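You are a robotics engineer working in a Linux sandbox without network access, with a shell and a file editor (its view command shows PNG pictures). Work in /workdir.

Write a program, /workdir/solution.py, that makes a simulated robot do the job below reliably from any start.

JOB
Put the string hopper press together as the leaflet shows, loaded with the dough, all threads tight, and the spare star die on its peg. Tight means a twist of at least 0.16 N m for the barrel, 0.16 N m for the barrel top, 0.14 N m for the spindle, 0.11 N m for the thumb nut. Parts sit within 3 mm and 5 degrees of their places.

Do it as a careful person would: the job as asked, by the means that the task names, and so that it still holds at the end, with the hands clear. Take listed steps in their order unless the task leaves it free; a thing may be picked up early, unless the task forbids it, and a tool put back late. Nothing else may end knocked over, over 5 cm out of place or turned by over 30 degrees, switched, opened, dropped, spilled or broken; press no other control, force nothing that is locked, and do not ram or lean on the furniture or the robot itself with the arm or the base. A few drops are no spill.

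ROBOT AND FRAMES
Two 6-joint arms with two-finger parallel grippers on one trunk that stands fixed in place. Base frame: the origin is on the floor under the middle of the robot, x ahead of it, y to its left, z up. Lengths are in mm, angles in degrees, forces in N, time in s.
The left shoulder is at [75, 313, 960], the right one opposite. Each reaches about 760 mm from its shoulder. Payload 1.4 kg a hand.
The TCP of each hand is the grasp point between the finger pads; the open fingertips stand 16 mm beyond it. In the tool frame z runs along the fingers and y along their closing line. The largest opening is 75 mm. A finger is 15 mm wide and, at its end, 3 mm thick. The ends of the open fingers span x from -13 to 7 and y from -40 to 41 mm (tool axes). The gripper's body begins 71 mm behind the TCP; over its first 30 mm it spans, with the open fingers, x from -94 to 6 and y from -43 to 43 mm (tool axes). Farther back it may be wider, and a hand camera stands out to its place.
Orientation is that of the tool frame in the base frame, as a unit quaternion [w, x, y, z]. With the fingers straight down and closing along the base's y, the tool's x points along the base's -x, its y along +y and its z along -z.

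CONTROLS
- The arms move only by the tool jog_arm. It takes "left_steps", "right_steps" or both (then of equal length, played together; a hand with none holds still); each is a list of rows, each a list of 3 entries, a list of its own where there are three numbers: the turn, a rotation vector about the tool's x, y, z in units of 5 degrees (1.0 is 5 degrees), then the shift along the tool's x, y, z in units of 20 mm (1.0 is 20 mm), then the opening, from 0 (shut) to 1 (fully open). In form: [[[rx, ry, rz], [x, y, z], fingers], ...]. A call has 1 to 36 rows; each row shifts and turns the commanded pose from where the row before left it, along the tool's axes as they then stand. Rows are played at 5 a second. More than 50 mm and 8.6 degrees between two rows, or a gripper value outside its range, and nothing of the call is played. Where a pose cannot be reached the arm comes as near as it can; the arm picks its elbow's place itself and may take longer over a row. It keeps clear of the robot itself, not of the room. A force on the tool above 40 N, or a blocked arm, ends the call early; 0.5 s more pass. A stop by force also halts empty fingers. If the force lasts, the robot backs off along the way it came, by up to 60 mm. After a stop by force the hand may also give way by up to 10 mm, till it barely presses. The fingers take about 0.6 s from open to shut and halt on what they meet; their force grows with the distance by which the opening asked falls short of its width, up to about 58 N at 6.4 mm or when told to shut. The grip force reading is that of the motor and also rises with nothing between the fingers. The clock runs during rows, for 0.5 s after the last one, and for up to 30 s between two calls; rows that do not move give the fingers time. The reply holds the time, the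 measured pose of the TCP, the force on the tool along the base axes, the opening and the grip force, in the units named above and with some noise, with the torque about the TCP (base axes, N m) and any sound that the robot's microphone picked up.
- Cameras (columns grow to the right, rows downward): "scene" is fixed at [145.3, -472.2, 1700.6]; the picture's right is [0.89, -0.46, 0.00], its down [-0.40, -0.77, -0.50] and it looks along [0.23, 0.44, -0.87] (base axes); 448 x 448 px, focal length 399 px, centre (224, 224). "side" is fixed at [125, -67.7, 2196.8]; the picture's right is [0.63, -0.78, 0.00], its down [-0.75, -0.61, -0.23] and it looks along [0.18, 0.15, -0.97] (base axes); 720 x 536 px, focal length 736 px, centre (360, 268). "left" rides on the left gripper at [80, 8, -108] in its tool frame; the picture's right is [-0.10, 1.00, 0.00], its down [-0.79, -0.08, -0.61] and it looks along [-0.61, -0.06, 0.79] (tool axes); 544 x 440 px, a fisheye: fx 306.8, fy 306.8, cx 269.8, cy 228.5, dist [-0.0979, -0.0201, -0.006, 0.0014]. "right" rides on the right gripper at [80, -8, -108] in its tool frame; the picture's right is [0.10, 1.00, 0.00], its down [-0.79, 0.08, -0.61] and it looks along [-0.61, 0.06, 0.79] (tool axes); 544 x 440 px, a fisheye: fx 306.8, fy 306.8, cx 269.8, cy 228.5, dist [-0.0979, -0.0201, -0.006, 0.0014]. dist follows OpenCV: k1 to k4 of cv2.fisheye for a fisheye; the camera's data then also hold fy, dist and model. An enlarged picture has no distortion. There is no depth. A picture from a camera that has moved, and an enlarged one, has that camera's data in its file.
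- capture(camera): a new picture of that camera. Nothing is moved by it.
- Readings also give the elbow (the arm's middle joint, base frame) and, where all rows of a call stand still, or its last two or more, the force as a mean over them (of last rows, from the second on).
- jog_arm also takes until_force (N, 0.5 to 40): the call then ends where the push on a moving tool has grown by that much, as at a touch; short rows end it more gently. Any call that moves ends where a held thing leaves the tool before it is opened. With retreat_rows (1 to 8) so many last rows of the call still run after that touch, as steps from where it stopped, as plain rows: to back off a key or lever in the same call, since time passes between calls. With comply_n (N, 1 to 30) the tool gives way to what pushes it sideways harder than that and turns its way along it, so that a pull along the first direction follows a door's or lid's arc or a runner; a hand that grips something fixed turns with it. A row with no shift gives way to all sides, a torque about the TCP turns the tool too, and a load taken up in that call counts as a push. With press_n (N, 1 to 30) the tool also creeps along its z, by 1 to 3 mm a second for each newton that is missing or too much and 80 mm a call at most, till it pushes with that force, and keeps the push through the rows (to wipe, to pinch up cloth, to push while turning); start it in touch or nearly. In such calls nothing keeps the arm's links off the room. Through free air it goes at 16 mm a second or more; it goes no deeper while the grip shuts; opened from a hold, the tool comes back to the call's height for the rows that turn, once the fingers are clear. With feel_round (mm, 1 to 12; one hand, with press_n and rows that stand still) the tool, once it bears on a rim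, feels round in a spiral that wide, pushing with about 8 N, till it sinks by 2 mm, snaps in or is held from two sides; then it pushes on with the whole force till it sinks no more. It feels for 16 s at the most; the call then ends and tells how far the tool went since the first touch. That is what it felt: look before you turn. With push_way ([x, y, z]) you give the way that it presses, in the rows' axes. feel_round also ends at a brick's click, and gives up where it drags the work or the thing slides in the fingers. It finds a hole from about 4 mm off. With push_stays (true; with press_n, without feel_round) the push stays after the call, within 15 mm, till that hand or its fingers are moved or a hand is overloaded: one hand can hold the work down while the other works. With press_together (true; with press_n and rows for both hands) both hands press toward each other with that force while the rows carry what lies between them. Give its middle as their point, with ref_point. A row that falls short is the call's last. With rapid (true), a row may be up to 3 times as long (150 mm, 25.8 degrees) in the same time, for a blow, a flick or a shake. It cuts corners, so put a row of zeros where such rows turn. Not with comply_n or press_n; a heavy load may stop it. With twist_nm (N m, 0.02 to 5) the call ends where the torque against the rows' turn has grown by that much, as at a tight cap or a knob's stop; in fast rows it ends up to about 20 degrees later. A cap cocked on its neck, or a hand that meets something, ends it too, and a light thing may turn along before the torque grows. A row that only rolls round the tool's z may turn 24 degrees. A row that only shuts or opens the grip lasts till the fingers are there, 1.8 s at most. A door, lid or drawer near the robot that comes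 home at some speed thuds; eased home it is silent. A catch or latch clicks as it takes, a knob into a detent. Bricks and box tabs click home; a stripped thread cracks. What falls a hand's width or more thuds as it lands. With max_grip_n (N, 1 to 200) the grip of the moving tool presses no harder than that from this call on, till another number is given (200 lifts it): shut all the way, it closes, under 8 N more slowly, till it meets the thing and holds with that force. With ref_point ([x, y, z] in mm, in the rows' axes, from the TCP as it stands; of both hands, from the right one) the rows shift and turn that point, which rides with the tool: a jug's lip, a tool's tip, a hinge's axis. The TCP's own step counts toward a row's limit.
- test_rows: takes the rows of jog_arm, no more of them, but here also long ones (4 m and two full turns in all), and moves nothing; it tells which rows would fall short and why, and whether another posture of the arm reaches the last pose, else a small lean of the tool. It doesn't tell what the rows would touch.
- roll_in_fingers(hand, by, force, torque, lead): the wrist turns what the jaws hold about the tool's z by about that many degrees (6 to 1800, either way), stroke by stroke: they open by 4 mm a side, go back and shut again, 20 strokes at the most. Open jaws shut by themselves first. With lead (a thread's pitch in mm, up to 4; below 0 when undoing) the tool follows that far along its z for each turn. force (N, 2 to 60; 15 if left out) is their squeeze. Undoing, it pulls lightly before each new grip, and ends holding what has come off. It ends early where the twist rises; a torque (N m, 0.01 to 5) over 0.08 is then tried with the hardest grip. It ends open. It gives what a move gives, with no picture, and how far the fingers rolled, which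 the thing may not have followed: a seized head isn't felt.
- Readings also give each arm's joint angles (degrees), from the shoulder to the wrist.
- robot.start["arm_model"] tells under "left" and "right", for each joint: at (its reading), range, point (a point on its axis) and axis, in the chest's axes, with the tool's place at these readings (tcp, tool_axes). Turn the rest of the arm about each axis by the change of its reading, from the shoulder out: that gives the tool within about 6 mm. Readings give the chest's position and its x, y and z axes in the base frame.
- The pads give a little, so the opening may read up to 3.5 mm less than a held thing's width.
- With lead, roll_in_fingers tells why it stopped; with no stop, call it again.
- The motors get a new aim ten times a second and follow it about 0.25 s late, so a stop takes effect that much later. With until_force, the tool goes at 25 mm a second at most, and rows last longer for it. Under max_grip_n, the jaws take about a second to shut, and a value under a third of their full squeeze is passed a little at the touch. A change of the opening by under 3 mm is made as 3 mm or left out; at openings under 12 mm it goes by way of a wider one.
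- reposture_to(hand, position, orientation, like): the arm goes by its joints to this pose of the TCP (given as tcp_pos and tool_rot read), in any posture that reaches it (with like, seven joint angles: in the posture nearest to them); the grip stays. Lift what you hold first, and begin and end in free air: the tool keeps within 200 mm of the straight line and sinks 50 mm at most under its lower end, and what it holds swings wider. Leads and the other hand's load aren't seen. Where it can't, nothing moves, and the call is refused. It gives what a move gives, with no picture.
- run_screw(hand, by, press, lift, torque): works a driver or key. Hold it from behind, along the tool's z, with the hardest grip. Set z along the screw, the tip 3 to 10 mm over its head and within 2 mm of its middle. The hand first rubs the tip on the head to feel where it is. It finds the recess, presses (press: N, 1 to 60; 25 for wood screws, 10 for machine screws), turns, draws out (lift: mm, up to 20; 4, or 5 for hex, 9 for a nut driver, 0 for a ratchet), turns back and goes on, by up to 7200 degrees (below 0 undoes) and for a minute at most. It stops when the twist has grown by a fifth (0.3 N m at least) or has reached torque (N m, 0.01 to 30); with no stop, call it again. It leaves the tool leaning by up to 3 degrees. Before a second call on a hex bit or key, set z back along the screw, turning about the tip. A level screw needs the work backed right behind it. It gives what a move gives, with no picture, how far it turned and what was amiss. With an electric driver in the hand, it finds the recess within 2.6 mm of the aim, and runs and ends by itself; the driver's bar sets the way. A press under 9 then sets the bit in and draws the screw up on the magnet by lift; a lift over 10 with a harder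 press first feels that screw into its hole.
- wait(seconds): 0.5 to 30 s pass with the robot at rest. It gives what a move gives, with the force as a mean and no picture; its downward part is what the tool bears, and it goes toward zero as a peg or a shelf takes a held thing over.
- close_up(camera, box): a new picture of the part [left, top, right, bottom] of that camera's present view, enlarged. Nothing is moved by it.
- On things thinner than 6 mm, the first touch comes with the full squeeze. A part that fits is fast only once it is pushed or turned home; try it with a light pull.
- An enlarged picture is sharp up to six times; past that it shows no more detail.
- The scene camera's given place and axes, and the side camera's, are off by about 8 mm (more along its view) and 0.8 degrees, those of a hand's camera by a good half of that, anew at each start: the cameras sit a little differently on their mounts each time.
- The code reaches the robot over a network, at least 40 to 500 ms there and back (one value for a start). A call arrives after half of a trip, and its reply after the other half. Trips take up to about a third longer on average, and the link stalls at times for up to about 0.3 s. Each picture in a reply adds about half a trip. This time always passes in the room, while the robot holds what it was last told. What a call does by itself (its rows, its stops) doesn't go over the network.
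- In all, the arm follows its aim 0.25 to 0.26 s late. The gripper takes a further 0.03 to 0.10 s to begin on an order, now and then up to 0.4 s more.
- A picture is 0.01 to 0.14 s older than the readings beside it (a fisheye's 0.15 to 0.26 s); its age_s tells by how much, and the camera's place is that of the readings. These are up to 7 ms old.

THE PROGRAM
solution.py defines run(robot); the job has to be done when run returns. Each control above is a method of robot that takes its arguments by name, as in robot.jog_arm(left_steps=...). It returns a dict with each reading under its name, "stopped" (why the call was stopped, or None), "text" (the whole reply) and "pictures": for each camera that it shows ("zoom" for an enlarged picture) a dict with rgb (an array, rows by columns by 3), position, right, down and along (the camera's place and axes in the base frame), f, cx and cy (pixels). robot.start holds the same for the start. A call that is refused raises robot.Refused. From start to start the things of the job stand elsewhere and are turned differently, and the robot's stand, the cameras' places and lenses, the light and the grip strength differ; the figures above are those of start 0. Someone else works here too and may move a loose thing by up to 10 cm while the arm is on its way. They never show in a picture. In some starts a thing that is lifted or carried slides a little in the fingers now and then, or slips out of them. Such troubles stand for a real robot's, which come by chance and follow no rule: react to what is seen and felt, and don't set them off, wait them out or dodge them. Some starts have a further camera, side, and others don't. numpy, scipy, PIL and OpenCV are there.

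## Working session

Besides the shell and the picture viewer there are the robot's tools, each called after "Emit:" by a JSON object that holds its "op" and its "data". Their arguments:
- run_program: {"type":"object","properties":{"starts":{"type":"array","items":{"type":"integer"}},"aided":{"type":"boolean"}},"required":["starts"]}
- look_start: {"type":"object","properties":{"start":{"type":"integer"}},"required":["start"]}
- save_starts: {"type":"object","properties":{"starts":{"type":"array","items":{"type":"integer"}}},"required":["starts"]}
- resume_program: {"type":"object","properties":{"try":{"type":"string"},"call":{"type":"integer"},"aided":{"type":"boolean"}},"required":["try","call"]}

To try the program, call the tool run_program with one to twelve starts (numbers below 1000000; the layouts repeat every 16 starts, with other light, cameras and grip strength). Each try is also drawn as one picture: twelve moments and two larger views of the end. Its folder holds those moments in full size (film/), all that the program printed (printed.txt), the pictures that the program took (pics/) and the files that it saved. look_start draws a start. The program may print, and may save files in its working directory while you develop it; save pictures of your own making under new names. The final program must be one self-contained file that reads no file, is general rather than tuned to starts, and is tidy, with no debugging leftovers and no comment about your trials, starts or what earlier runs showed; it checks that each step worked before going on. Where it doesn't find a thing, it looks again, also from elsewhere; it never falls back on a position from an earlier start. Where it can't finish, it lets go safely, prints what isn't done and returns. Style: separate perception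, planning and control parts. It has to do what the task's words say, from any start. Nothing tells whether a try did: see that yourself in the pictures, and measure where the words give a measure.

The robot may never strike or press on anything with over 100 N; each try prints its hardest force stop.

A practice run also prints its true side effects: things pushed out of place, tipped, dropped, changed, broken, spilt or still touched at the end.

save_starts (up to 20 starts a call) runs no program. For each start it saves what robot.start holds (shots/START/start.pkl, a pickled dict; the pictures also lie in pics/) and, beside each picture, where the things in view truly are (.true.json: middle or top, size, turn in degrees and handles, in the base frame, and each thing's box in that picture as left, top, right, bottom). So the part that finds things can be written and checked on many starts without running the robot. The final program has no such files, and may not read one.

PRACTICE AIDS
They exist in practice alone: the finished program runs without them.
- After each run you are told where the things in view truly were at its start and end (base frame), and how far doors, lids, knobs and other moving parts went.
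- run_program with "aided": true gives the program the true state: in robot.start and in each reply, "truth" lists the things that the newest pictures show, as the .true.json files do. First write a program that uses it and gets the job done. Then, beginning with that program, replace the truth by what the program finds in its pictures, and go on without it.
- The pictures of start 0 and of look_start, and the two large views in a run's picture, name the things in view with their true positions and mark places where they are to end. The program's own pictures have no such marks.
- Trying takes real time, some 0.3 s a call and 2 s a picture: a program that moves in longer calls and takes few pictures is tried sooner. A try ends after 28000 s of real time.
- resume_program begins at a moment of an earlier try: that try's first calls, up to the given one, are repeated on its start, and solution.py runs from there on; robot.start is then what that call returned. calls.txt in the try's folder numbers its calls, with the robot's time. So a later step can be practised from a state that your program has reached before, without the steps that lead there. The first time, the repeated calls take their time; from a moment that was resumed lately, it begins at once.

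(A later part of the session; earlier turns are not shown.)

Emit:
{"op": "run_program", "data": {"starts": [184,185,186,187,188,189,190,191,192,193,194,195]}}

```text
start 184: the program ran to its end; ended at 1533 s after 795 calls; force stops 0; side effects: none; picture: runs/096_start184/film.png
truly, at the start (base frame, mm): press stand middle [573.0, 78.0, 761.0], turned 6.0 degrees; brass die middle [424.0, 261.0, 735.0], turned -87.0 degrees; star die middle [419.0, 366.0, 735.0], turned -87.0 degrees; dough roll middle [609.0, 389.0, 751.0], turned -113.0 degrees; piston middle [403.0, -140.0, 736.0], turned -96.0 degrees; cross handle middle [473.0, -198.0, 731.0], turned -96.0 degrees; barrel middle [558.0, -156.0, 765.0], turned -96.0 degrees; barrel top middle [518.0, 359.0, 742.0], turned 180.0 degrees; spindle middle [547.0, -260.0, 769.0], turned -96.0 degrees; thumb nut middle [393.0, -245.0, 736.0], turned -96.0 degrees; parts tray middle [486.0, 325.0, 727.0], turned -87.0 degrees; parts tray middle [472.0, -208.0, 733.0], turned -96.0 degrees
truly, at the end (base frame, mm): press stand middle [405.0, 40.0, 761.0], turned 7.0 degrees; brass die middle [430.0, 43.0, 800.0], turned -116.0 degrees; star die middle [341.0, 33.0, 741.0], turned -98.0 degrees; dough roll middle [430.0, 42.0, 829.0], turned -157.0 degrees; piston middle [431.0, 43.0, 868.0], turned -78.0 degrees; cross handle middle [430.0, 43.0, 961.0], turned -127.0 degrees; barrel middle [430.0, 43.0, 831.0], turned -31.0 degrees; barrel top middle [430.0, 43.0, 880.0], turned -163.0 degrees; spindle middle [430.0, 43.0, 927.0], turned -37.0 degrees; thumb nut middle [430.0, 43.0, 974.0], turned -38.0 degrees; parts tray middle [486.0, 325.0, 727.0], turned -87.0 degrees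; parts tray middle [472.0, -208.0, 733.0], turned -96.0 degrees; yellow t-shirt middle [532.0, 650.0, 742.0], its own corners (two of the hem, then the upper outer ends) [[481.0, 626.0, 723.0], [536.0, 656.0, 722.0], [565.0, 588.0, 721.0], [488.0, 765.0, 721.0]], the middle of its top edge [578.0, 685.0, 722.0], 22% lying open
Attempt 1 to fit the dough failed: the dough is not as it was.
The press is together, and the star die is on its peg.

start 185: the program ran to its end; ended at 1690 s after 811 calls; force stops 0; side effects: none; picture: runs/096_start185/film.png
truly, at the start (base frame, mm): press stand middle [520.0, 152.0, 761.0], turned -103.0 degrees; brass die middle [368.0, 375.0, 735.0], turned -85.0 degrees; star die middle [359.0, 480.0, 735.0], turned -85.0 degrees; dough roll middle [496.0, 452.0, 751.0], turned 43.0 degrees; piston middle [335.0, -73.0, 736.0], turned -81.0 degrees; cross handle middle [417.0, -111.0, 731.0], turned -81.0 degrees; barrel middle [489.0, -49.0, 765.0], turned -81.0 degrees; barrel top middle [457.0, 348.0, 742.0], turned -107.0 degrees; spindle middle [504.0, -153.0, 769.0], turned -81.0 degrees; thumb nut middle [351.0, -176.0, 736.0], turned -81.0 degrees; parts tray middle [427.0, 441.0, 727.0], turned -85.0 degrees; parts tray middle [418.0, -121.0, 733.0], turned -81.0 degrees
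truly, at the end (base frame, mm): press stand middle [330.0, 126.0, 761.0], turned -100.0 degrees; brass die middle [326.0, 102.0, 800.0], turned -134.0 degrees; star die middle [341.0, 190.0, 741.0], turned -76.0 degrees; dough roll middle [327.0, 100.0, 829.0], turned -11.0 degrees; piston middle [325.0, 102.0, 868.0], turned -64.0 degrees; cross handle middle [326.0, 102.0, 961.0], turned -99.0 degrees; barrel middle [326.0, 102.0, 831.0], turned 5.0 degrees; barrel top middle [326.0, 102.0, 880.0], turned -90.0 degrees; spindle middle [326.0, 102.0, 927.0], turned -5.0 degrees; thumb nut middle [326.0, 102.0, 974.0], turned -14.0 degrees; parts tray middle [427.0, 441.0, 727.0], turned -85.0 degrees; parts tray middle [418.0, -121.0, 733.0], turned -81.0 degrees; yellow t-shirt middle [482.0, 750.0, 742.0], its own corners (two of the hem, then the upper outer ends) [[431.0, 727.0, 723.0], [486.0, 756.0, 722.0], [515.0, 688.0, 721.0], [438.0, 865.0, 721.0]], the middle of its top edge [528.0, 785.0, 722.0], 22% lying open
The press is together, and the star die is on its peg.

start 186: the program ran to its end; ended at 1353 s after 698 calls; force stops 0; side effects: none; picture: runs/096_start186/film.png
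truly, at the start (base frame, mm): press stand middle [582.0, -41.0, 761.0], turned -111.0 degrees; brass die middle [415.0, 155.0, 735.0], turned -90.0 degrees; star die middle [415.0, 260.0, 735.0], turned -90.0 degrees; dough roll middle [555.0, 287.0, 751.0], turned -38.0 degrees; piston middle [400.0, -246.0, 736.0], turned -88.0 degrees; cross handle middle [477.0, -293.0, 731.0], turned -88.0 degrees; barrel middle [555.0, -240.0, 765.0], turned -88.0 degrees; barrel top middle [590.0, 141.0, 742.0], turned 56.0 degrees; spindle middle [559.0, -345.0, 769.0], turned -88.0 degrees; thumb nut middle [404.0, -351.0, 736.0], turned -88.0 degrees; parts tray middle [477.0, -303.0, 733.0], turned -88.0 degrees; yellow t-shirt middle [532.0, 550.0, 742.0], its own corners (two of the hem, then the upper outer ends) [[481.0, 526.0, 723.0], [536.0, 556.0, 722.0], [565.0, 488.0, 721.0], [488.0, 665.0, 721.0]], the middle of its top edge [577.0, 585.0, 722.0], 22% lying open; parts tray middle [480.0, 215.0, 727.0], turned -90.0 degrees
truly, at the end (base frame, mm): press stand middle [404.0, -35.0, 761.0], turned -123.0 degrees; brass die middle [390.0, -57.0, 800.0], turned -116.0 degrees; star die middle [438.0, 18.0, 741.0], turned -61.0 degrees; dough roll middle [389.0, -57.0, 829.0], turned -84.0 degrees; piston middle [390.0, -57.0, 868.0], turned -60.0 degrees; cross handle middle [390.0, -56.0, 961.0], turned 5.0 degrees; barrel middle [390.0, -56.0, 831.0], turned 0.0 degrees; barrel top middle [390.0, -56.0, 880.0], turned 66.0 degrees; spindle middle [390.0, -56.0, 927.0], turned 6.0 degrees; thumb nut middle [390.0, -56.0, 974.0], turned 8.0 degrees; parts tray middle [477.0, -303.0, 733.0], turned -88.0 degrees; yellow t-shirt middle [532.0, 550.0, 742.0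], its own corners (two of the hem, then the upper outer ends) [[481.0, 526.0, 723.0], [536.0, 556.0, 722.0], [565.0, 488.0, 721.0], [488.0, 665.0, 721.0]], the middle of its top edge [577.0, 585.0, 722.0], 22% lying open; parts tray middle [480.0, 215.0, 727.0], turned -90.0 degrees
The press is together, and the star die is on its peg.

start 187: the program ran to its end; ended at 1315 s after 727 calls; force stops 0; side effects: none; picture: runs/096_start187/film.png
truly, at the start (base frame, mm): press stand middle [514.0, 171.0, 761.0], turned 19.0 degrees; brass die middle [415.0, 355.0, 735.0], turned -90.0 degrees; star die middle [415.0, 460.0, 735.0], turned -90.0 degrees; dough roll middle [536.0, 488.0, 751.0], turned 91.0 degrees; piston middle [410.0, -51.0, 736.0], turned -89.0 degrees; cross handle middle [487.0, -99.0, 731.0], turned -89.0 degrees; barrel middle [565.0, -47.0, 765.0], turned -89.0 degrees; barrel top middle [530.0, 384.0, 742.0], turned -80.0 degrees; spindle middle [568.0, -152.0, 769.0], turned -89.0 degrees; thumb nut middle [413.0, -156.0, 736.0], turned -89.0 degrees; parts tray middle [480.0, 415.0, 727.0], turned -90.0 degrees; parts tray middle [487.0, -109.0, 733.0], turned -89.0 degrees
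truly, at the end (base frame, mm): press stand middle [412.0, 130.0, 761.0], turned 19.0 degrees; brass die middle [435.0, 138.0, 800.0], turned -93.0 degrees; star die middle [350.0, 110.0, 741.0], turned -104.0 degrees; dough roll middle [437.0, 137.0, 829.0], turned 50.0 degrees; piston middle [436.0, 138.0, 868.0], turned -67.0 degrees; cross handle middle [435.0, 139.0, 961.0], turned -38.0 degrees; barrel middle [435.0, 138.0, 831.0], turned -20.0 degrees; barrel top middle [435.0, 138.0, 880.0], turned -55.0 degrees; spindle middle [435.0, 138.0, 927.0], turned -38.0 degrees; thumb nut middle [435.0, 138.0, 974.0], turned -9.0 degrees; parts tray middle [480.0, 415.0, 727.0], turned -90.0 degrees; parts tray middle [487.0, -109.0, 733.0], turned -89.0 degrees
Attempt 1 to fit the brass die failed: the brass die does not come to rest over its recess.
The press is together, and the star die is on its peg.

start 188: the program ran to its end; ended at 1568 s after 728 calls; force stops 0; side effects: press dough broken; picture: runs/096_start188/film.png
truly, at the start (base frame, mm): press stand middle [497.0, 54.0, 761.0], turned 124.0 degrees; brass die middle [365.0, 255.0, 735.0], turned -90.0 degrees; star die middle [365.0, 360.0, 735.0], turned -90.0 degrees; dough roll middle [523.0, 376.0, 751.0], turned 178.0 degrees; piston middle [353.0, -154.0, 736.0], turned -93.0 degrees; cross handle middle [425.0, -208.0, 731.0], turned -93.0 degrees; barrel middle [508.0, -163.0, 765.0], turned -93.0 degrees; barrel top middle [485.0, 255.0, 742.0], turned -90.0 degrees; spindle middle [502.0, -268.0, 769.0], turned -93.0 degrees; thumb nut middle [347.0, -258.0, 736.0], turned -93.0 degrees; parts tray middle [424.0, -218.0, 733.0], turned -93.0 degrees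; parts tray middle [430.0, 315.0, 727.0], turned -90.0 degrees
truly, at the end (base frame, mm): press stand middle [356.0, 40.0, 761.0], turned 132.0 degrees; brass die middle [339.0, 58.0, 800.0], turned -148.0 degrees; star die middle [398.0, -7.0, 741.0], turned -146.0 degrees; dough roll middle [339.0, 61.0, 829.0], turned 129.0 degrees; piston middle [339.0, 59.0, 868.0], turned -67.0 degrees; cross handle middle [339.0, 59.0, 961.0], turned -168.0 degrees; barrel middle [339.0, 59.0, 831.0], turned 1.0 degrees; barrel top middle [339.0, 59.0, 880.0], turned -64.0 degrees; spindle middle [339.0, 59.0, 927.0], turned 14.0 degrees; thumb nut middle [339.0, 59.0, 974.0], turned 5.0 degrees; parts tray middle [430.0, 315.0, 727.0], turned -90.0 degrees; parts tray middle [424.0, -218.0, 733.0], turned -93.0 degrees; yellow t-shirt middle [482.0, 650.0, 742.0], its own corners (two of the hem, then the upper outer ends) [[431.0, 627.0, 723.0], [486.0, 656.0, 722.0], [515.0, 588.0, 721.0], [438.0, 765.0, 721.0]], the middle of its top edge [528.0, 685.0, 722.0], 22% lying open
Attempt 1 to fit the brass die failed: a move was stopped: stopped in row 6 (left hand): the held thing left the tool; the commanded pose is now the measured one.
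The press is together, and the star die is on its peg.

start 189: the program ran to its end; ended at 1396 s after 687 calls; force stops 0; side effects: none; picture: runs/096_start189/film.png
truly, at the start (base frame, mm): press stand middle [530.0, -40.0, 761.0], turned 172.0 degrees; brass die middle [370.0, 173.0, 735.0], turned -92.0 degrees; star die middle [374.0, 278.0, 735.0], turned -92.0 degrees; dough roll middle [471.0, 287.0, 751.0], turned -19.0 degrees; piston middle [332.0, -216.0, 736.0], turned -92.0 degrees; cross handle middle [405.0, -269.0, 731.0], turned -92.0 degrees; barrel middle [487.0, -222.0, 765.0], turned -92.0 degrees; barrel top middle [543.0, 153.0, 742.0], turned -124.0 degrees; spindle middle [483.0, -327.0, 769.0], turned -92.0 degrees; thumb nut middle [328.0, -321.0, 736.0], turned -92.0 degrees; parts tray middle [405.0, -279.0, 733.0], turned -92.0 degrees; parts tray middle [437.0, 231.0, 727.0], turned -92.0 degrees
truly, at the end (base frame, mm): press stand middle [376.0, -27.0, 761.0], turned 176.0 degrees; brass die middle [351.0, -25.0, 800.0], turned -118.0 degrees; star die middle [439.0, -32.0, 741.0], turned -129.0 degrees; dough roll middle [349.0, -25.0, 829.0], turned -61.0 degrees; piston middle [352.0, -24.0, 868.0], turned -66.0 degrees; cross handle middle [351.0, -25.0, 961.0], turned -168.0 degrees; barrel middle [351.0, -25.0, 831.0], turned -4.0 degrees; barrel top middle [351.0, -25.0, 880.0], turned -100.0 degrees; spindle middle [351.0, -25.0, 927.0], turned 12.0 degrees; thumb nut middle [351.0, -25.0, 974.0], turned 17.0 degrees; parts tray middle [405.0, -279.0, 733.0], turned -92.0 degrees; yellow t-shirt middle [482.0, 550.0, 742.0], its own corners (two of the hem, then the upper outer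 ends) [[431.0, 527.0, 723.0], [486.0, 556.0, 722.0], [515.0, 488.0, 721.0], [438.0, 665.0, 721.0]], the middle of its top edge [527.0, 585.0, 722.0], 22% lying open; parts tray middle [437.0, 231.0, 727.0], turned -92.0 degrees
The press is together, and the star die is on its peg.

start 190: the program ran to its end; ended at 1532 s after 896 calls; force stops 0; side effects: none; picture: runs/096_start190/film.png
truly, at the start (base frame, mm): press stand middle [543.0, 121.0, 761.0], turned -176.0 degrees; brass die middle [439.0, 294.0, 735.0], turned -88.0 degrees; star die middle [435.0, 399.0, 735.0], turned -88.0 degrees; dough roll middle [508.0, 376.0, 751.0], turned 164.0 degrees; piston middle [398.0, -116.0, 736.0], turned -89.0 degrees; cross handle middle [474.0, -165.0, 731.0], turned -89.0 degrees; barrel middle [553.0, -114.0, 765.0], turned -89.0 degrees; barrel top middle [586.0, 316.0, 742.0], turned 177.0 degrees; spindle middle [555.0, -219.0, 769.0], turned -89.0 degrees; thumb nut middle [400.0, -221.0, 736.0], turned -89.0 degrees; parts tray middle [502.0, 357.0, 727.0], turned -88.0 degrees; parts tray middle [474.0, -175.0, 733.0], turned -89.0 degrees
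truly, at the end (base frame, mm): press stand middle [409.0, 55.0, 761.0], turned -167.0 degrees; brass die middle [384.0, 49.0, 800.0], turned -124.0 degrees; star die middle [470.0, 69.0, 741.0], turned -134.0 degrees; dough roll middle [386.0, 49.0, 829.0], turned 119.0 degrees; piston middle [385.0, 49.0, 868.0], turned -70.0 degrees; cross handle middle [384.0, 50.0, 961.0], turned -104.0 degrees; barrel middle [384.0, 49.0, 831.0], turned -2.0 degrees; barrel top middle [384.0, 49.0, 880.0], turned -163.0 degrees; spindle middle [384.0, 49.0, 927.0], turned -13.0 degrees; thumb nut middle [384.0, 49.0, 974.0], turned -34.0 degrees; parts tray middle [502.0, 357.0, 727.0], turned -88.0 degrees; parts tray middle [474.0, -175.0, 733.0], turned -89.0 degrees; yellow t-shirt middle [532.0, 700.0, 742.0], its own corners (two of the hem, then the upper outer ends) [[481.0, 676.0, 723.0], [536.0, 706.0, 722.0], [565.0, 638.0, 721.0], [488.0, 815.0, 721.0]], the middle of its top edge [578.0, 735.0, 722.0], 22% lying open
Attempt 1 to fit the cross handle failed: the cross handle does not go in.
The press is together, and the star die is on its peg.

start 191: the program ran to its end; ended at 1406 s after 709 calls; force stops 0; side effects: none; picture: runs/096_start191/film.png
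truly, at the start (base frame, mm): press stand middle [529.0, 29.0, 761.0], turned 8.0 degrees; brass die middle [357.0, 268.0, 735.0], turned -89.0 degrees; star die middle [355.0, 373.0, 735.0], turned -89.0 degrees; dough roll middle [465.0, 353.0, 751.0], turned 18.0 degrees; piston middle [339.0, -168.0, 736.0], turned -86.0 degrees; cross handle middle [417.0, -212.0, 731.0], turned -86.0 degrees; barrel middle [494.0, -157.0, 765.0], turned -86.0 degrees; barrel top middle [477.0, 270.0, 742.0], turned -89.0 degrees; spindle middle [501.0, -262.0, 769.0], turned -86.0 degrees; thumb nut middle [346.0, -272.0, 736.0], turned -86.0 degrees; parts tray middle [418.0, -222.0, 733.0], turned -86.0 degrees; parts tray middle [421.0, 329.0, 727.0], turned -89.0 degrees
truly, at the end (base frame, mm): press stand middle [369.0, -1.0, 761.0], turned 15.0 degrees; brass die middle [393.0, 6.0, 800.0], turned -122.0 degrees; star die middle [307.0, -17.0, 741.0], turned 131.0 degrees; dough roll middle [394.0, 6.0, 829.0], turned -26.0 degrees; piston middle [392.0, 6.0, 868.0], turned -59.0 degrees; cross handle middle [393.0, 6.0, 961.0], turned -162.0 degrees; barrel middle [393.0, 6.0, 831.0], turned 5.0 degrees; barrel top middle [393.0, 6.0, 880.0], turned -63.0 degrees; spindle middle [393.0, 6.0, 927.0], turned 13.0 degrees; thumb nut middle [393.0, 6.0, 974.0], turned -4.0 degrees; parts tray middle [421.0, 329.0, 727.0], turned -89.0 degrees; parts tray middle [418.0, -222.0, 733.0], turned -86.0 degrees; yellow t-shirt middle [482.0, 650.0, 742.0], its own corners (two of the hem, then the upper outer ends) [[431.0, 627.0, 723.0], [486.0, 656.0, 722.0], [515.0, 588.0, 721.0], [438.0, 765.0, 721.0]], the middle of its top edge [528.0, 685.0, 722.0], 22% lying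 open
The press is together, and the star die is on its peg.

start 192: the program ran to its end; ended at 1748 s after 839 calls; force stops 0; side effects: none; picture: runs/096_start192/film.png
truly, at the start (base frame, mm): press stand middle [520.0, 114.0, 761.0], turned 172.0 degrees; brass die middle [444.0, 320.0, 735.0], turned -93.0 degrees; star die middle [449.0, 424.0, 735.0], turned -93.0 degrees; dough roll middle [569.0, 419.0, 751.0], turned -93.0 degrees; piston middle [403.0, -112.0, 736.0], turned -83.0 degrees; cross handle middle [483.0, -152.0, 731.0], turned -83.0 degrees; barrel middle [556.0, -93.0, 765.0], turned -83.0 degrees; barrel top middle [590.0, 335.0, 742.0], turned -64.0 degrees; spindle middle [569.0, -197.0, 769.0], turned -83.0 degrees; thumb nut middle [416.0, -216.0, 736.0], turned -83.0 degrees; parts tray middle [512.0, 376.0, 727.0], turned -93.0 degrees; parts tray middle [484.0, -162.0, 733.0], turned -83.0 degrees
truly, at the end (base frame, mm): press stand middle [403.0, 74.0, 761.0], turned 176.0 degrees; brass die middle [378.0, 77.0, 800.0], turned -132.0 degrees; star die middle [467.0, 71.0, 741.0], turned -140.0 degrees; dough roll middle [378.0, 74.0, 829.0], turned -140.0 degrees; piston middle [378.0, 76.0, 868.0], turned -60.0 degrees; cross handle middle [378.0, 76.0, 961.0], turned -94.0 degrees; barrel middle [378.0, 76.0, 831.0], turned 4.0 degrees; barrel top middle [378.0, 76.0, 880.0], turned -44.0 degrees; spindle middle [378.0, 76.0, 927.0], turned -5.0 degrees; thumb nut middle [378.0, 76.0, 974.0], turned -24.0 degrees; parts tray middle [512.0, 376.0, 727.0], turned -93.0 degrees; parts tray middle [484.0, -162.0, 733.0], turned -83.0 degrees; yellow t-shirt middle [532.0, 700.0, 742.0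], its own corners (two of the hem, then the upper outer ends) [[481.0, 677.0, 723.0], [536.0, 706.0, 722.0], [564.0, 638.0, 721.0], [488.0, 815.0, 721.0]], the middle of its top edge [577.0, 735.0, 722.0], 22% lying open
Attempt 1 to fit the dough failed: the dough is not as it was.
The press is together, and the star die is on its peg.

start 193: the program ran to its end; ended at 1457 s after 737 calls; force stops 0; side effects: none; picture: runs/096_start193/film.png
truly, at the start (base frame, mm): press stand middle [513.0, 50.0, 761.0], turned -79.0 degrees; brass die middle [312.0, 243.0, 735.0], turned -87.0 degrees; star die middle [307.0, 348.0, 735.0], turned -87.0 degrees; dough roll middle [386.0, 327.0, 751.0], turned -103.0 degrees; piston middle [303.0, -156.0, 736.0], turned -88.0 degrees; cross handle middle [380.0, -203.0, 731.0], turned -88.0 degrees; barrel middle [457.0, -150.0, 765.0], turned -88.0 degrees; barrel top middle [432.0, 233.0, 742.0], turned 72.0 degrees; spindle middle [462.0, -255.0, 769.0], turned -88.0 degrees; thumb nut middle [307.0, -261.0, 736.0], turned -88.0 degrees; parts tray middle [380.0, -213.0, 733.0], turned -88.0 degrees; parts tray middle [374.0, 306.0, 727.0], turned -87.0 degrees; leaflet middle [720.0, 109.0, 853.0], turned -92.0 degrees
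truly, at the end (base frame, mm): press stand middle [322.0, 38.0, 761.0], turned -87.0 degrees; brass die middle [323.0, 12.0, 800.0], turned -122.0 degrees; star die middle [318.0, 102.0, 741.0], turned -46.0 degrees; dough roll middle [325.0, 11.0, 829.0], turned -156.0 degrees; piston middle [324.0, 14.0, 868.0], turned -68.0 degrees; cross handle middle [323.0, 13.0, 961.0], turned -166.0 degrees; barrel middle [323.0, 13.0, 831.0], turned -2.0 degrees; barrel top middle [323.0, 13.0, 880.0], turned 92.0 degrees; spindle middle [323.0, 13.0, 927.0], turned 14.0 degrees; thumb nut middle [323.0, 13.0, 974.0], turned -12.0 degrees; parts tray middle [374.0, 306.0, 727.0], turned -87.0 degrees; parts tray middle [380.0, -213.0, 733.0], turned -88.0 degrees; yellow t-shirt middle [432.0, 650.0, 742.0], its own corners (two of the hem, then the upper outer ends) [[381.0, 627.0, 723.0], [436.0, 656.0, 722.0], [465.0, 588.0, 721.0], [388.0, 765.0, 721.0]], the middle of its top edge [478.0, 685.0, 722.0], 22% lying open
The press is together, and the star die is on its peg.

start 194: the program ran to its end; ended at 1326 s after 725 calls; force stops 0; side effects: none; picture: runs/096_start194/film.png
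truly, at the start (base frame, mm): press stand middle [490.0, 51.0, 761.0], turned 75.0 degrees; brass die middle [410.0, 252.0, 735.0], turned -91.0 degrees; star die middle [411.0, 357.0, 735.0], turned -91.0 degrees; dough roll middle [603.0, 370.0, 751.0], turned 15.0 degrees; piston middle [386.0, -156.0, 736.0], turned -92.0 degrees; cross handle middle [459.0, -208.0, 731.0], turned -92.0 degrees; barrel middle [541.0, -160.0, 765.0], turned -92.0 degrees; barrel top middle [563.0, 277.0, 742.0], turned 123.0 degrees; spindle middle [538.0, -265.0, 769.0], turned -92.0 degrees; thumb nut middle [383.0, -260.0, 736.0], turned -92.0 degrees; parts tray middle [476.0, 311.0, 727.0], turned -91.0 degrees; parts tray middle [459.0, -218.0, 733.0], turned -92.0 degrees
truly, at the end (base frame, mm): press stand middle [393.0, 36.0, 761.0], turned 75.0 degrees; brass die middle [399.0, 60.0, 800.0], turned -119.0 degrees; star die middle [376.0, -25.0, 741.0], turned -163.0 degrees; dough roll middle [400.0, 59.0, 829.0], turned -27.0 degrees; piston middle [399.0, 60.0, 868.0], turned -68.0 degrees; cross handle middle [399.0, 61.0, 961.0], turned -107.0 degrees; barrel middle [399.0, 60.0, 831.0], turned 0.0 degrees; barrel top middle [399.0, 60.0, 880.0], turned 146.0 degrees; spindle middle [399.0, 60.0, 927.0], turned -17.0 degrees; thumb nut middle [399.0, 60.0, 974.0], turned -34.0 degrees; parts tray middle [476.0, 311.0, 727.0], turned -91.0 degrees; parts tray middle [459.0, -218.0, 733.0], turned -92.0 degrees; yellow t-shirt middle [532.0, 650.0, 742.0], its own corners (two of the hem, then the upper outer ends) [[481.0, 626.0, 723.0], [536.0, 656.0, 722.0], [565.0, 588.0, 721.0], [488.0, 765.0, 721.0]], the middle of its top edge [578.0, 685.0, 722.0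], 22% lying open
The press is together, and the star die is on its peg.

start 195: the program ran to its end; ended at 1607 s after 974 calls; force stops 0; side effects: none; picture: runs/096_start195/film.png
truly, at the start (base frame, mm): press stand middle [533.0, 50.0, 761.0], turned -33.0 degrees; brass die middle [496.0, 263.0, 735.0], turned -86.0 degrees; star die middle [488.0, 367.0, 735.0], turned -86.0 degrees; dough roll middle [564.0, 280.0, 751.0], turned -79.0 degrees; piston middle [434.0, -164.0, 736.0], turned -88.0 degrees; cross handle middle [511.0, -210.0, 731.0], turned -88.0 degrees; barrel middle [589.0, -157.0, 765.0], turned -88.0 degrees; barrel top middle [652.0, 296.0, 742.0], turned -42.0 degrees; spindle middle [594.0, -262.0, 769.0], turned -88.0 degrees; thumb nut middle [439.0, -269.0, 736.0], turned -88.0 degrees; parts tray middle [556.0, 328.0, 727.0], turned -86.0 degrees; yellow t-shirt middle [582.0, 650.0, 742.0], its own corners (two of the hem, then the upper outer ends) [[531.0, 626.0, 723.0], [586.0, 656.0, 722.0], [615.0, 588.0, 721.0], [538.0, 765.0, 721.0]], the middle of its top edge [628.0, 685.0, 722.0], 22% lying open
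truly, at the end (base frame, mm): press stand middle [462.0, 28.0, 761.0], turned -37.0 degrees; brass die middle [482.0, 13.0, 800.0], turned -115.0 degrees; star die middle [410.0, 66.0, 741.0], turned -145.0 degrees; dough roll middle [483.0, 11.0, 829.0], turned -111.0 degrees; piston middle [482.0, 13.0, 868.0], turned -63.0 degrees; cross handle middle [482.0, 12.0, 961.0], turned -118.0 degrees; barrel middle [482.0, 12.0, 831.0], turned -38.0 degrees; barrel top middle [482.0, 12.0, 880.0], turned -38.0 degrees; spindle middle [482.0, 12.0, 927.0], turned -28.0 degrees; thumb nut middle [482.0, 12.0, 974.0], turned -49.0 degrees; parts tray middle [556.0, 328.0, 727.0], turned -86.0 degrees; parts tray middle [512.0, -220.0, 733.0], turned -88.0 degrees; yellow t-shirt middle [582.0, 650.0, 742.0], its own corners (two of the hem, then the upper outer ends) [[531.0, 626.0, 723.0], [586.0, 656.0, 722.0], [615.0, 588.0, 721.0], [538.0, 765.0, 721.0]], the middle of its top edge [628.0, 685.0, 722.0], 22% lying open
Attempt 1 to fit the star die failed: the stand is not to be seen.
The press is together, and the star die is on its peg.
```

```bash
cd /workdir; ls runs/096_start188 | head; cat runs/096_start188/printed.txt | cut -c1-200; head -3 runs/096_start188/calls.txt | cut -c1-300; grep -n "max_grip" runs/096_start188/calls.txt | cut -c1-220 | head -20
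```

```text
calls.txt
film
film.png
pics
printed.txt
solution.py
Attempt 1 to fit the brass die failed: a move was stopped: stopped in row 6 (left hand): the held thing left the tool; the commanded pose is now the measured one.
The press is together, and the star die is on its peg.
1 1.9 s reposture_to
2 6.0 s jog_arm
3 7.2 s reposture_to
```

View /workdir/runs/096_start188/film.png

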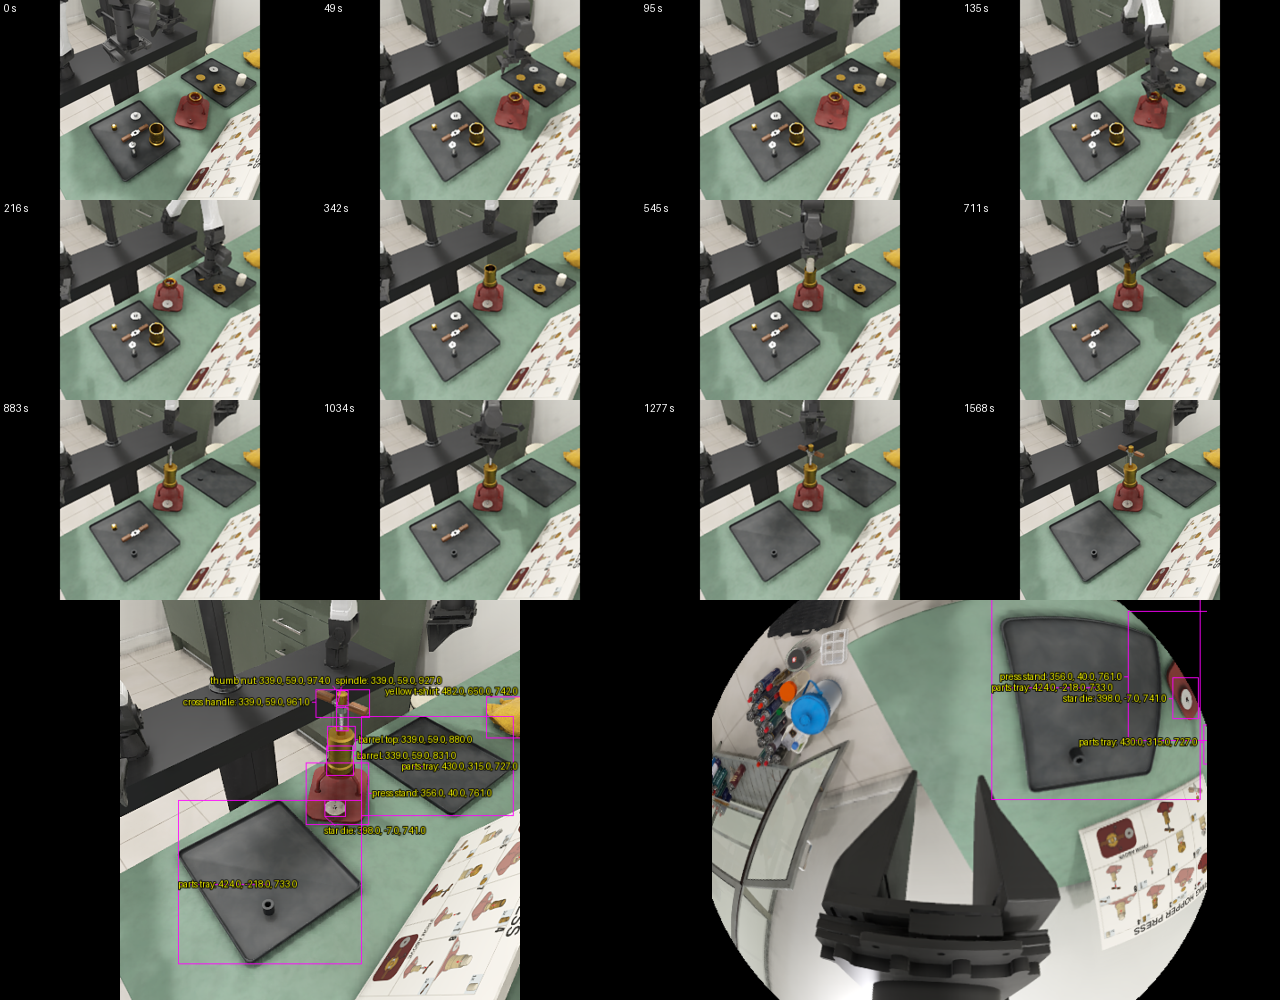

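```bash
cd /workdir; awk '$2>490 && $2<600' runs/096_start188/calls.txt | awk '{printf "%s:%s:%s  ",$1,$2,$4} END{print ""}' | fold -w 200; ls runs/096_start188/pics | grep png | tr '\n' ' ' | cut -c1-2500
```

```text
243:491.8:jog_arm  244:493.4:jog_arm  245:498.6:jog_arm  246:499.0:close_up  247:501.0:jog_arm  248:502.1:reposture_to  249:504.4:jog_arm  250:505.7:jog_arm  251:506.8:reposture_to  252:507.1:close_up
  253:511.3:jog_arm  254:513.2:jog_arm  255:516.5:jog_arm  256:517.9:wait  257:520.0:jog_arm  258:521.0:jog_arm  259:526.7:jog_arm  260:527.1:close_up  261:530.3:jog_arm  262:531.6:jog_arm  263:532.9:
jog_arm  264:534.1:jog_arm  265:535.4:jog_arm  266:536.7:jog_arm  267:538.0:jog_arm  268:539.1:jog_arm  269:539.5:close_up  270:544.6:jog_arm  271:545.0:close_up  272:549.0:jog_arm  273:551.1:jog_arm 
 274:553.4:jog_arm  275:553.8:close_up  276:555.6:reposture_to  277:559.6:jog_arm  278:560.7:jog_arm  279:564.5:jog_arm  280:564.9:close_up  281:566.9:jog_arm  282:568.0:reposture_to  283:570.3:jog_ar
m  284:571.6:jog_arm  285:572.7:reposture_to  286:573.0:close_up  287:575.6:jog_arm  288:577.7:jog_arm  289:578.8:jog_arm  290:584.7:jog_arm  291:585.1:close_up  292:587.5:jog_arm  293:588.8:jog_arm  
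294:589.9:jog_arm  295:591.2:jog_arm  296:592.5:jog_arm  297:593.9:jog_arm  298:595.1:jog_arm  299:596.5:jog_arm  300:597.7:jog_arm  301:599.0:jog_arm  
000_left.png 000_right.png 000_scene.png 000_side.png 006_zoom.png 007_right.png 009_zoom.png 013_zoom.png 017_zoom.png 021_zoom.png 025_zoom.png 031_zoom.png 033_left.png 034_zoom.png 038_zoom.png 042_zoom.png 046_zoom.png 051_zoom.png 055_left.png 059_left.png 066_right.png 069_right.png 074_right.png 080_zoom.png 102_zoom.png 103_left.png 107_zoom.png 112_zoom.png 118_zoom.png 124_zoom.png 127_zoom.png 130_zoom.png 134_zoom.png 140_zoom.png 153_left.png 156_zoom.png 159_zoom.png 164_zoom.png 167_zoom.png 171_zoom.png 174_zoom.png 180_zoom.png 184_zoom.png 190_zoom.png 199_zoom.png 209_zoom.png 212_zoom.png 222_zoom.png 248_zoom.png 286_zoom.png 290_zoom.png 296_zoom.png 305_zoom.png 314_zoom.png 317_zoom.png 321_zoom.png 326_zoom.png 332_zoom.png 338_zoom.png 351_zoom.png 359_zoom.png 361_zoom.png 365_zoom.png 370_zoom.png 372_zoom.png 378_zoom.png 380_zoom.png 382_zoom.png 390_zoom.png 417_zoom.png 454_zoom.png 460_zoom.png 465_zoom.png 470_zoom.png 475_zoom.png 477_zoom.png 487_zoom.png 509_zoom.png 535_zoom.png 570_zoom.png 571_zoom.png 578_zoom.png 584_zoom.png 587_zoom.png 592_zoom.png 604_zoom.png 615_zoom.png 617_zoom.png 628_zoom.png 630_zoom.png 639_zoom.png 644_zoom.png 646_zoom.png 649_zoom.png 653_zoom.png 662_zoom.png 667_zoom.png 671_zoom.png 673_zoom.png 683_zoom.png 702_zoom.png 724_zoom.png 746_zoom.png 770_zoom.png 790_zoom.png 
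```

```bash
cd /workdir; grep -l "DOUGH" dev/x*.py | tr '\n' ' '; echo; grep -l "max_grip_n\|set_gap" dev/x*.py | tr '\n' ' '; echo; for f in $(grep -l "DOUGH" dev/x*.py | xargs grep -l "max_grip_n\|set_gap"); do echo "== $f"; cat $f | cut -c1-220; done | head -150
```

```text
dev/x60.py dev/x61.py dev/x7.py 
dev/x6.py dev/x8.py 
```

```bash
cd /workdir; cat dev/x60.py dev/x61.py dev/x8.py | cut -c1-240; grep -l "max_grip_n" runs/*/solution.py | wc -l; ls runs | awk -F_ '{print $1}' | uniq | tr '\n' ' '; grep -l -i "dough" runs/*/printed.txt | head -30 | tr '\n' ' '
```

```text
@guarded
def run(robot):
    real=robot.start
    job=restore(robot,'/workdir/runs/055_start35/cp0591_take_top.pkl');CALLS[0]=597
    w=job.world
    for k in (STAR_DIE,BRASS_DIE,BARREL,DOUGH,PISTON,TOP):
        import glob
        d=pickle.load(open('/workdir/runs/055_start35/cp0105_draw_stand_near_.pkl','rb'))
        w.homes[k]=footing(k,d['loose'][k.name])
    for a in job.arms.values():
        a.held=None;a.joints=a.read_joints(real);a.order=a.joints.copy();a.gap=a.asked_gap=min(real[a.side+'_finger_gap'],75);a.relax()
    global ATTEMPTS;ATTEMPTS=2
    try:
        job.persist('to fit the top',job.fit,TOP)
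    except (Trouble,robot.Refused) as t: say('Stopped',t)
    job.withdraw();say('calls',CALLS[0])
@guarded
def run(robot):
    global ATTEMPTS;ATTEMPTS=3
    job=restore(robot,'/workdir/runs/055_start35/cp0105_draw_stand_near_.pkl');w=job.world
    for k in (PISTON,NUT,BARREL,STAR_DIE,BRASS_DIE):
        try:
            if k is DOUGH: k.grip.height=26
            def go():
                if k not in w.loose: job.locate(k)
                topple(job,k) if k.waist else topple(job,k,0,place=(510,335) if k is STAR_DIE else (620,370))
            job.persist('topple',go);w.tried.clear()
            if k is DOUGH: k.grip.height=41
            if k.waist:
                arm=job.persist('hold '+k.name,job.get_hold_of,k)
                log('WATCH HELD',k.name,true(k));job.put_back(arm)
            else: job.persist('fit '+k.name,job.fit,k)
        except (Trouble,robot.Refused) as t: say('Stopped',k.name,t);job.step_back(job.working)
        dump(job,'cp%04d_after_%s'%(CALLS[0],k.name.split()[-1]))
    job.withdraw();say('calls',CALLS[0])
def run(robot):
    r=Counting(robot)
    def g(gap,**o):
        x=r.jog_arm(left_steps=[[[0,0,0],[0,0,0],gap/75]]*6,**o);say(gap,o,x['left_finger_gap'],x['left_grip_force'],[l for l in x['text'].split('\n') if not l.startswith(('clock','left','right','chest'))])
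    for gap in (43,39.5,36,): g(gap,max_grip_n=200)
    g(50);g(0,max_grip_n=2);g(50);g(0,max_grip_n=3);g(50);g(0,max_grip_n=4);g(0,max_grip_n=6);g(0,max_grip_n=10)
    cv2.imwrite('a.jpg',r.capture(camera='left')['pictures']['left']['rgb'][...,::-1])
    g(60);cv2.imwrite('b.jpg',r.capture(camera='left')['pictures']['left']['rgb'][...,::-1])
212
002 003 004 005 006 007 008 009 010 011 012 013 014 015 016 017 018 019 020 021 022 023 024 025 026 027 028 029 030 031 032 033 034 035 036 037 038 039 040 041 042 043 044 045 046 047 048 049 050 051 052 053 054 055 056 057 058 059 060 061 062 063 064 065 066 067 068 069 070 071 072 073 074 075 076 077 078 079 080 081 082 083 084 085 086 087 088 089 090 091 092 093 094 095 096 runs/002_start0/printed.txt runs/013_start0/printed.txt runs/023_start0/printed.txt runs/024_start0/printed.txt runs/025_start0/printed.txt runs/027_start0/printed.txt runs/029_start0/printed.txt runs/036_start10/printed.txt runs/036_start11/printed.txt runs/037_start10/printed.txt runs/037_start11/printed.txt runs/039_start10/printed.txt runs/048_start6/printed.txt runs/048_start8/printed.txt runs/054_start42/printed.txt runs/055_start35/printed.txt runs/059_start35/printed.txt runs/062_start36/printed.txt runs/062_start48/printed.txt runs/065_start65/printed.txt runs/066_start60/printed.txt runs/070_start103/printed.txt runs/070_start97/printed.txt runs/070_start98/printed.txt runs/071_start111/printed.txt runs/071_start116/printed.txt runs/077_start118/printed.txt runs/081_start118/printed.txt runs/081_start144/printed.txt runs/082_start151/printed.txt 
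```

```bash
cd /workdir; for r in 023_start0 024_start0 025_start0 026_start0 027_start0 028_start0 029_start0 037_start10 038_start10 039_start10 040_start10 041_start10 077_start118; do [ -f runs/$r/printed.txt ] && { echo "== $r $(wc -l < runs/$r/printed.txt)"; head -c 700 runs/$r/printed.txt; echo; }; done | cut -c1-200 | head -120
```

```text
== 023_start0 7
barrel entered [ 0.43  1.12 -3.4 ]
TRUE barrel off [-1.    0.56] z [ 80. 163.] yaw 126.0 tilt 1
CHECKPOINT barrel_in 161 real 54s
[0.16 0.19 0.23 0.24 0.24 0.31 0.32 0.33]
TRUE barrel off [-0.03 -0.69] z [ 70. 152.] yaw 157.0 tilt 0
CHECKPOINT barrel 200 real 233s
run:1838 run:1857 step:1848 take:1649 <run_path>.Trouble: the dough is not where it was

== 024_start0 3
the dough is not where it was
[]
run:1849 run:1871 step:1861 take:1673 <run_path>.Trouble: the fingers did not close on the dough

== 025_start0 3
the dough is not where it was
[]
run:1849 run:1871 step:1861 take:1673 <run_path>.Trouble: the fingers did not close on the dough

== 026_start0 12
43 {'max_grip_n': 200} 42.7 0.1 []
39.5 {'max_grip_n': 200} 37.8 1.5 []
36 {'max_grip_n': 200} 35.5 3.9 []
50 {} 49.5 0.1 []
0 {'max_grip_n': 2} 38.0 1.6 []
50 {} 50.0 0.1 []
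0 {'max_grip_n': 3} 36.5 2.9 []
50 {} 49.7 0.0 []
0 {'max_grip_n': 4} 34.2 6.3 []
0 {'max_grip_n': 6} 34.2 6.3 []
0 {'max_grip_n': 10} 34.2 6.1 []
60 {} 60.1 0.1 []

== 027_start0 3
the dough is not where it was
[]
run:1858 run:1880 step:1871 enter:1729 line_up:1713 see_press:1554 <run_path>.Trouble: the dough is not to be seen in the hand

== 028_start0 1
run:1870 run:1906 step:1894 take:1680 see_part:1656 look:1365 place:1886 record:1882 KeyError: 'foot_top_z'

== 029_start0 18
the dough is not where it was
[]
dough entered [-3.13  1.08 -6.79]
TRUE dough off [-2.03  0.31] z [143. 198.] yaw 30.0 tilt 1
CHECKPOINT dough_in 220 real 33s
TRUE dough off [-0.02 -2.13] z [ 82. 136.] yaw 34.0 tilt 0
CHECKPOINT dough 224 real 50s
piston entered [-0.37 -0.69 -8.09]
TRUE piston off [ 0.98 -0.13] z [141. 166.] yaw 116.0 tilt 2
CHECKPOINT piston_in 252 real 86s
TRUE piston off [ 0.98 -1.13] z [136. 160.] yaw 115.0 tilt 0
CHECKPOINT piston 256 real 91s
barrel top entered [ 0.97  0.85 -4.63]
TRUE barrel top off [-0.02 -1.13] z [148. 187.] yaw 147.0 tilt 2
CHECKPOINT top_in 295 real 148s
[0.22 0.28 0.27 0.31 0.33 0.38]
TRUE barrel top off [-0.02 -0.13] z [142. 178.] yaw 151.0 tilt
== 037_start10 2
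Stopped: a move was stopped: stopped in row 15 (right hand): the held thing left the tool; the commanded pose is now the measured one. Not done: star die, brass die, barrel, dough, piston, barrel top,
calls 50 real 74s

== 038_start10 1
run:2203 run:2244 run:2128 g:2229 fit:2107 g:2229 screw_home:2050 TypeError: can't multiply sequence by non-int of type 'numpy.bool'

== 039_start10 7
Trying the dough again: the dough is not in its seat.
Trying the dough again: the dough is not where it was.
Trying the dough again: the dough is not where it was.
Trying the dough again: the dough cannot be reached.
Trying the dough again: the dough cannot be reached.
Stopped: the dough cannot be reached. Not done: dough, piston, barrel top, spindle, cross handle, thumb nut
calls 389 real 581s

== 040_start10 5
34.9 {'max_grip_n': 3} 450.9 35.8 3.3 None
34.9 {} 451.8 35.8 4.1 None
34.9 {} 452.8 35.8 3.6 None
34.9 {} 453.8 35.8 4.1 None
60 {} 455.1 59.8 0.1 None

== 041_start10 10
450.9:35.8/4.3 451.8:35.8/3.9 453.2:63.8/0.0
456.0:37.4/1.8 456.9:37.4/2.3 458.3:63.6/0.1
461.1:35.5/3.5 462.1:35.5/4.3 463.4:63.6/0.0
466.2:35.5/3.9 467.2:35.5/4.1 468.6:63.6/0.1
471.3:35.5/3.7 472.3:35.5/4.1 473.7:63.6/0.1
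476.4:35.5/3.7 477.4:35.5/3.9 478.8:63.6/0.1
481.6:35.5/3.6 482.5:35.5/4.4 483.9:63.6/0.1
486.7:36.2/2.7 487.6:36.2/3.1 489.0:63.4/0.1
491.8:35.3/4.4 492.8:35.3/4.4 494.1:63.4/0.0
496.9:36.2/3.3 497.9:36.2/3.7 499.2:63.1/0.0

== 077_start118 16
air 200 0.6 40.7 40.7 40.7 | 40.7 40.7 40.7 | 40.7 40.7 40.7 |
air 200 1.0 40.7 40.7 40.7 | 40.7 40.7 40.7 | 40.7 40.7 40.7 |
air 200 1.4 40.7 40.7 40.7 | 40.7 40.7 40.7 | 40.7 40.7 40.7 |
air 200 1.7 40.7 40.7 40.7 | 40.7 40.7 40.7 | 40.7 40.7 40.7 |
air 200 2.0 40.7 40.7 40.7 | 40.7 40.7 40.7 | 40.7 40.7 40.7 |
air 200 2.4 40.7 37.6 37.6 | 40.7 37.6 37.6 | 40.7 37.6 37.6 |
air 200 2.8 40.7 37.6 37.6 | 40.7 37.6 37.6 | 40.7 37.6 37.6 |
air 1.8 0.6 40.7 40.7 40.7 | 40.7 40.7 40.7 | 40.7 40.7 40.7 |
air 1.8 1.0 40.7 40.7 40.7 | 40.7 40.7 40.7 | 40.7 40.7 40.7 |
air 1.8 1.4 40.7 39.6 39.6 | 40.7 37.6 37.6 | 40.7 39.6 39.6 |
air 1.8 1.7 40.7 39.6 39.6 | 40.7 39.6 39.6 | 40.7 37.6 37.6 |
air 1.8
```

```bash
cd /workdir; ls -t dev/x*.py | head -40 | tr '\n' ' '; echo; grep -l "max_grip_n" dev/*.py dev/old/*.py 2>/dev/null | tr '\n' ' '; echo; for r in runs/03[6-9]* runs/04[0-9]* runs/07[2-9]*; do n=$(awk '/^def run\(robot\)/{c=NR} END{print c}' $r/solution.py); if tail -n +$n $r/solution.py | grep -q "max_grip_n\|set_gap("; then echo $r; fi; done | tr '\n' ' '
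```

```text
dev/x72.py dev/x71.py dev/x70.py dev/x68.py dev/x63.py dev/x62.py dev/x61.py dev/x60.py dev/x52.py dev/x51.py dev/x50.py dev/x9.py dev/x8.py dev/x7.py dev/x6.py dev/x3.py dev/x5.py dev/x4.py dev/x2.py dev/x1.py 
dev/e3.py dev/x8.py dev/old/solution_071.py dev/old/solution_082.py dev/old/solution_096.py dev/old/solution_clean_2100.py 
runs/040_start10 runs/041_start10 runs/042_start10 runs/043_start10 runs/044_start10 runs/045_start10 runs/046_start10 runs/047_start10 runs/073_start118 runs/074_start118 runs/075_start118 runs/076_start118 runs/077_start118 runs/078_start118 runs/079_start118 
```

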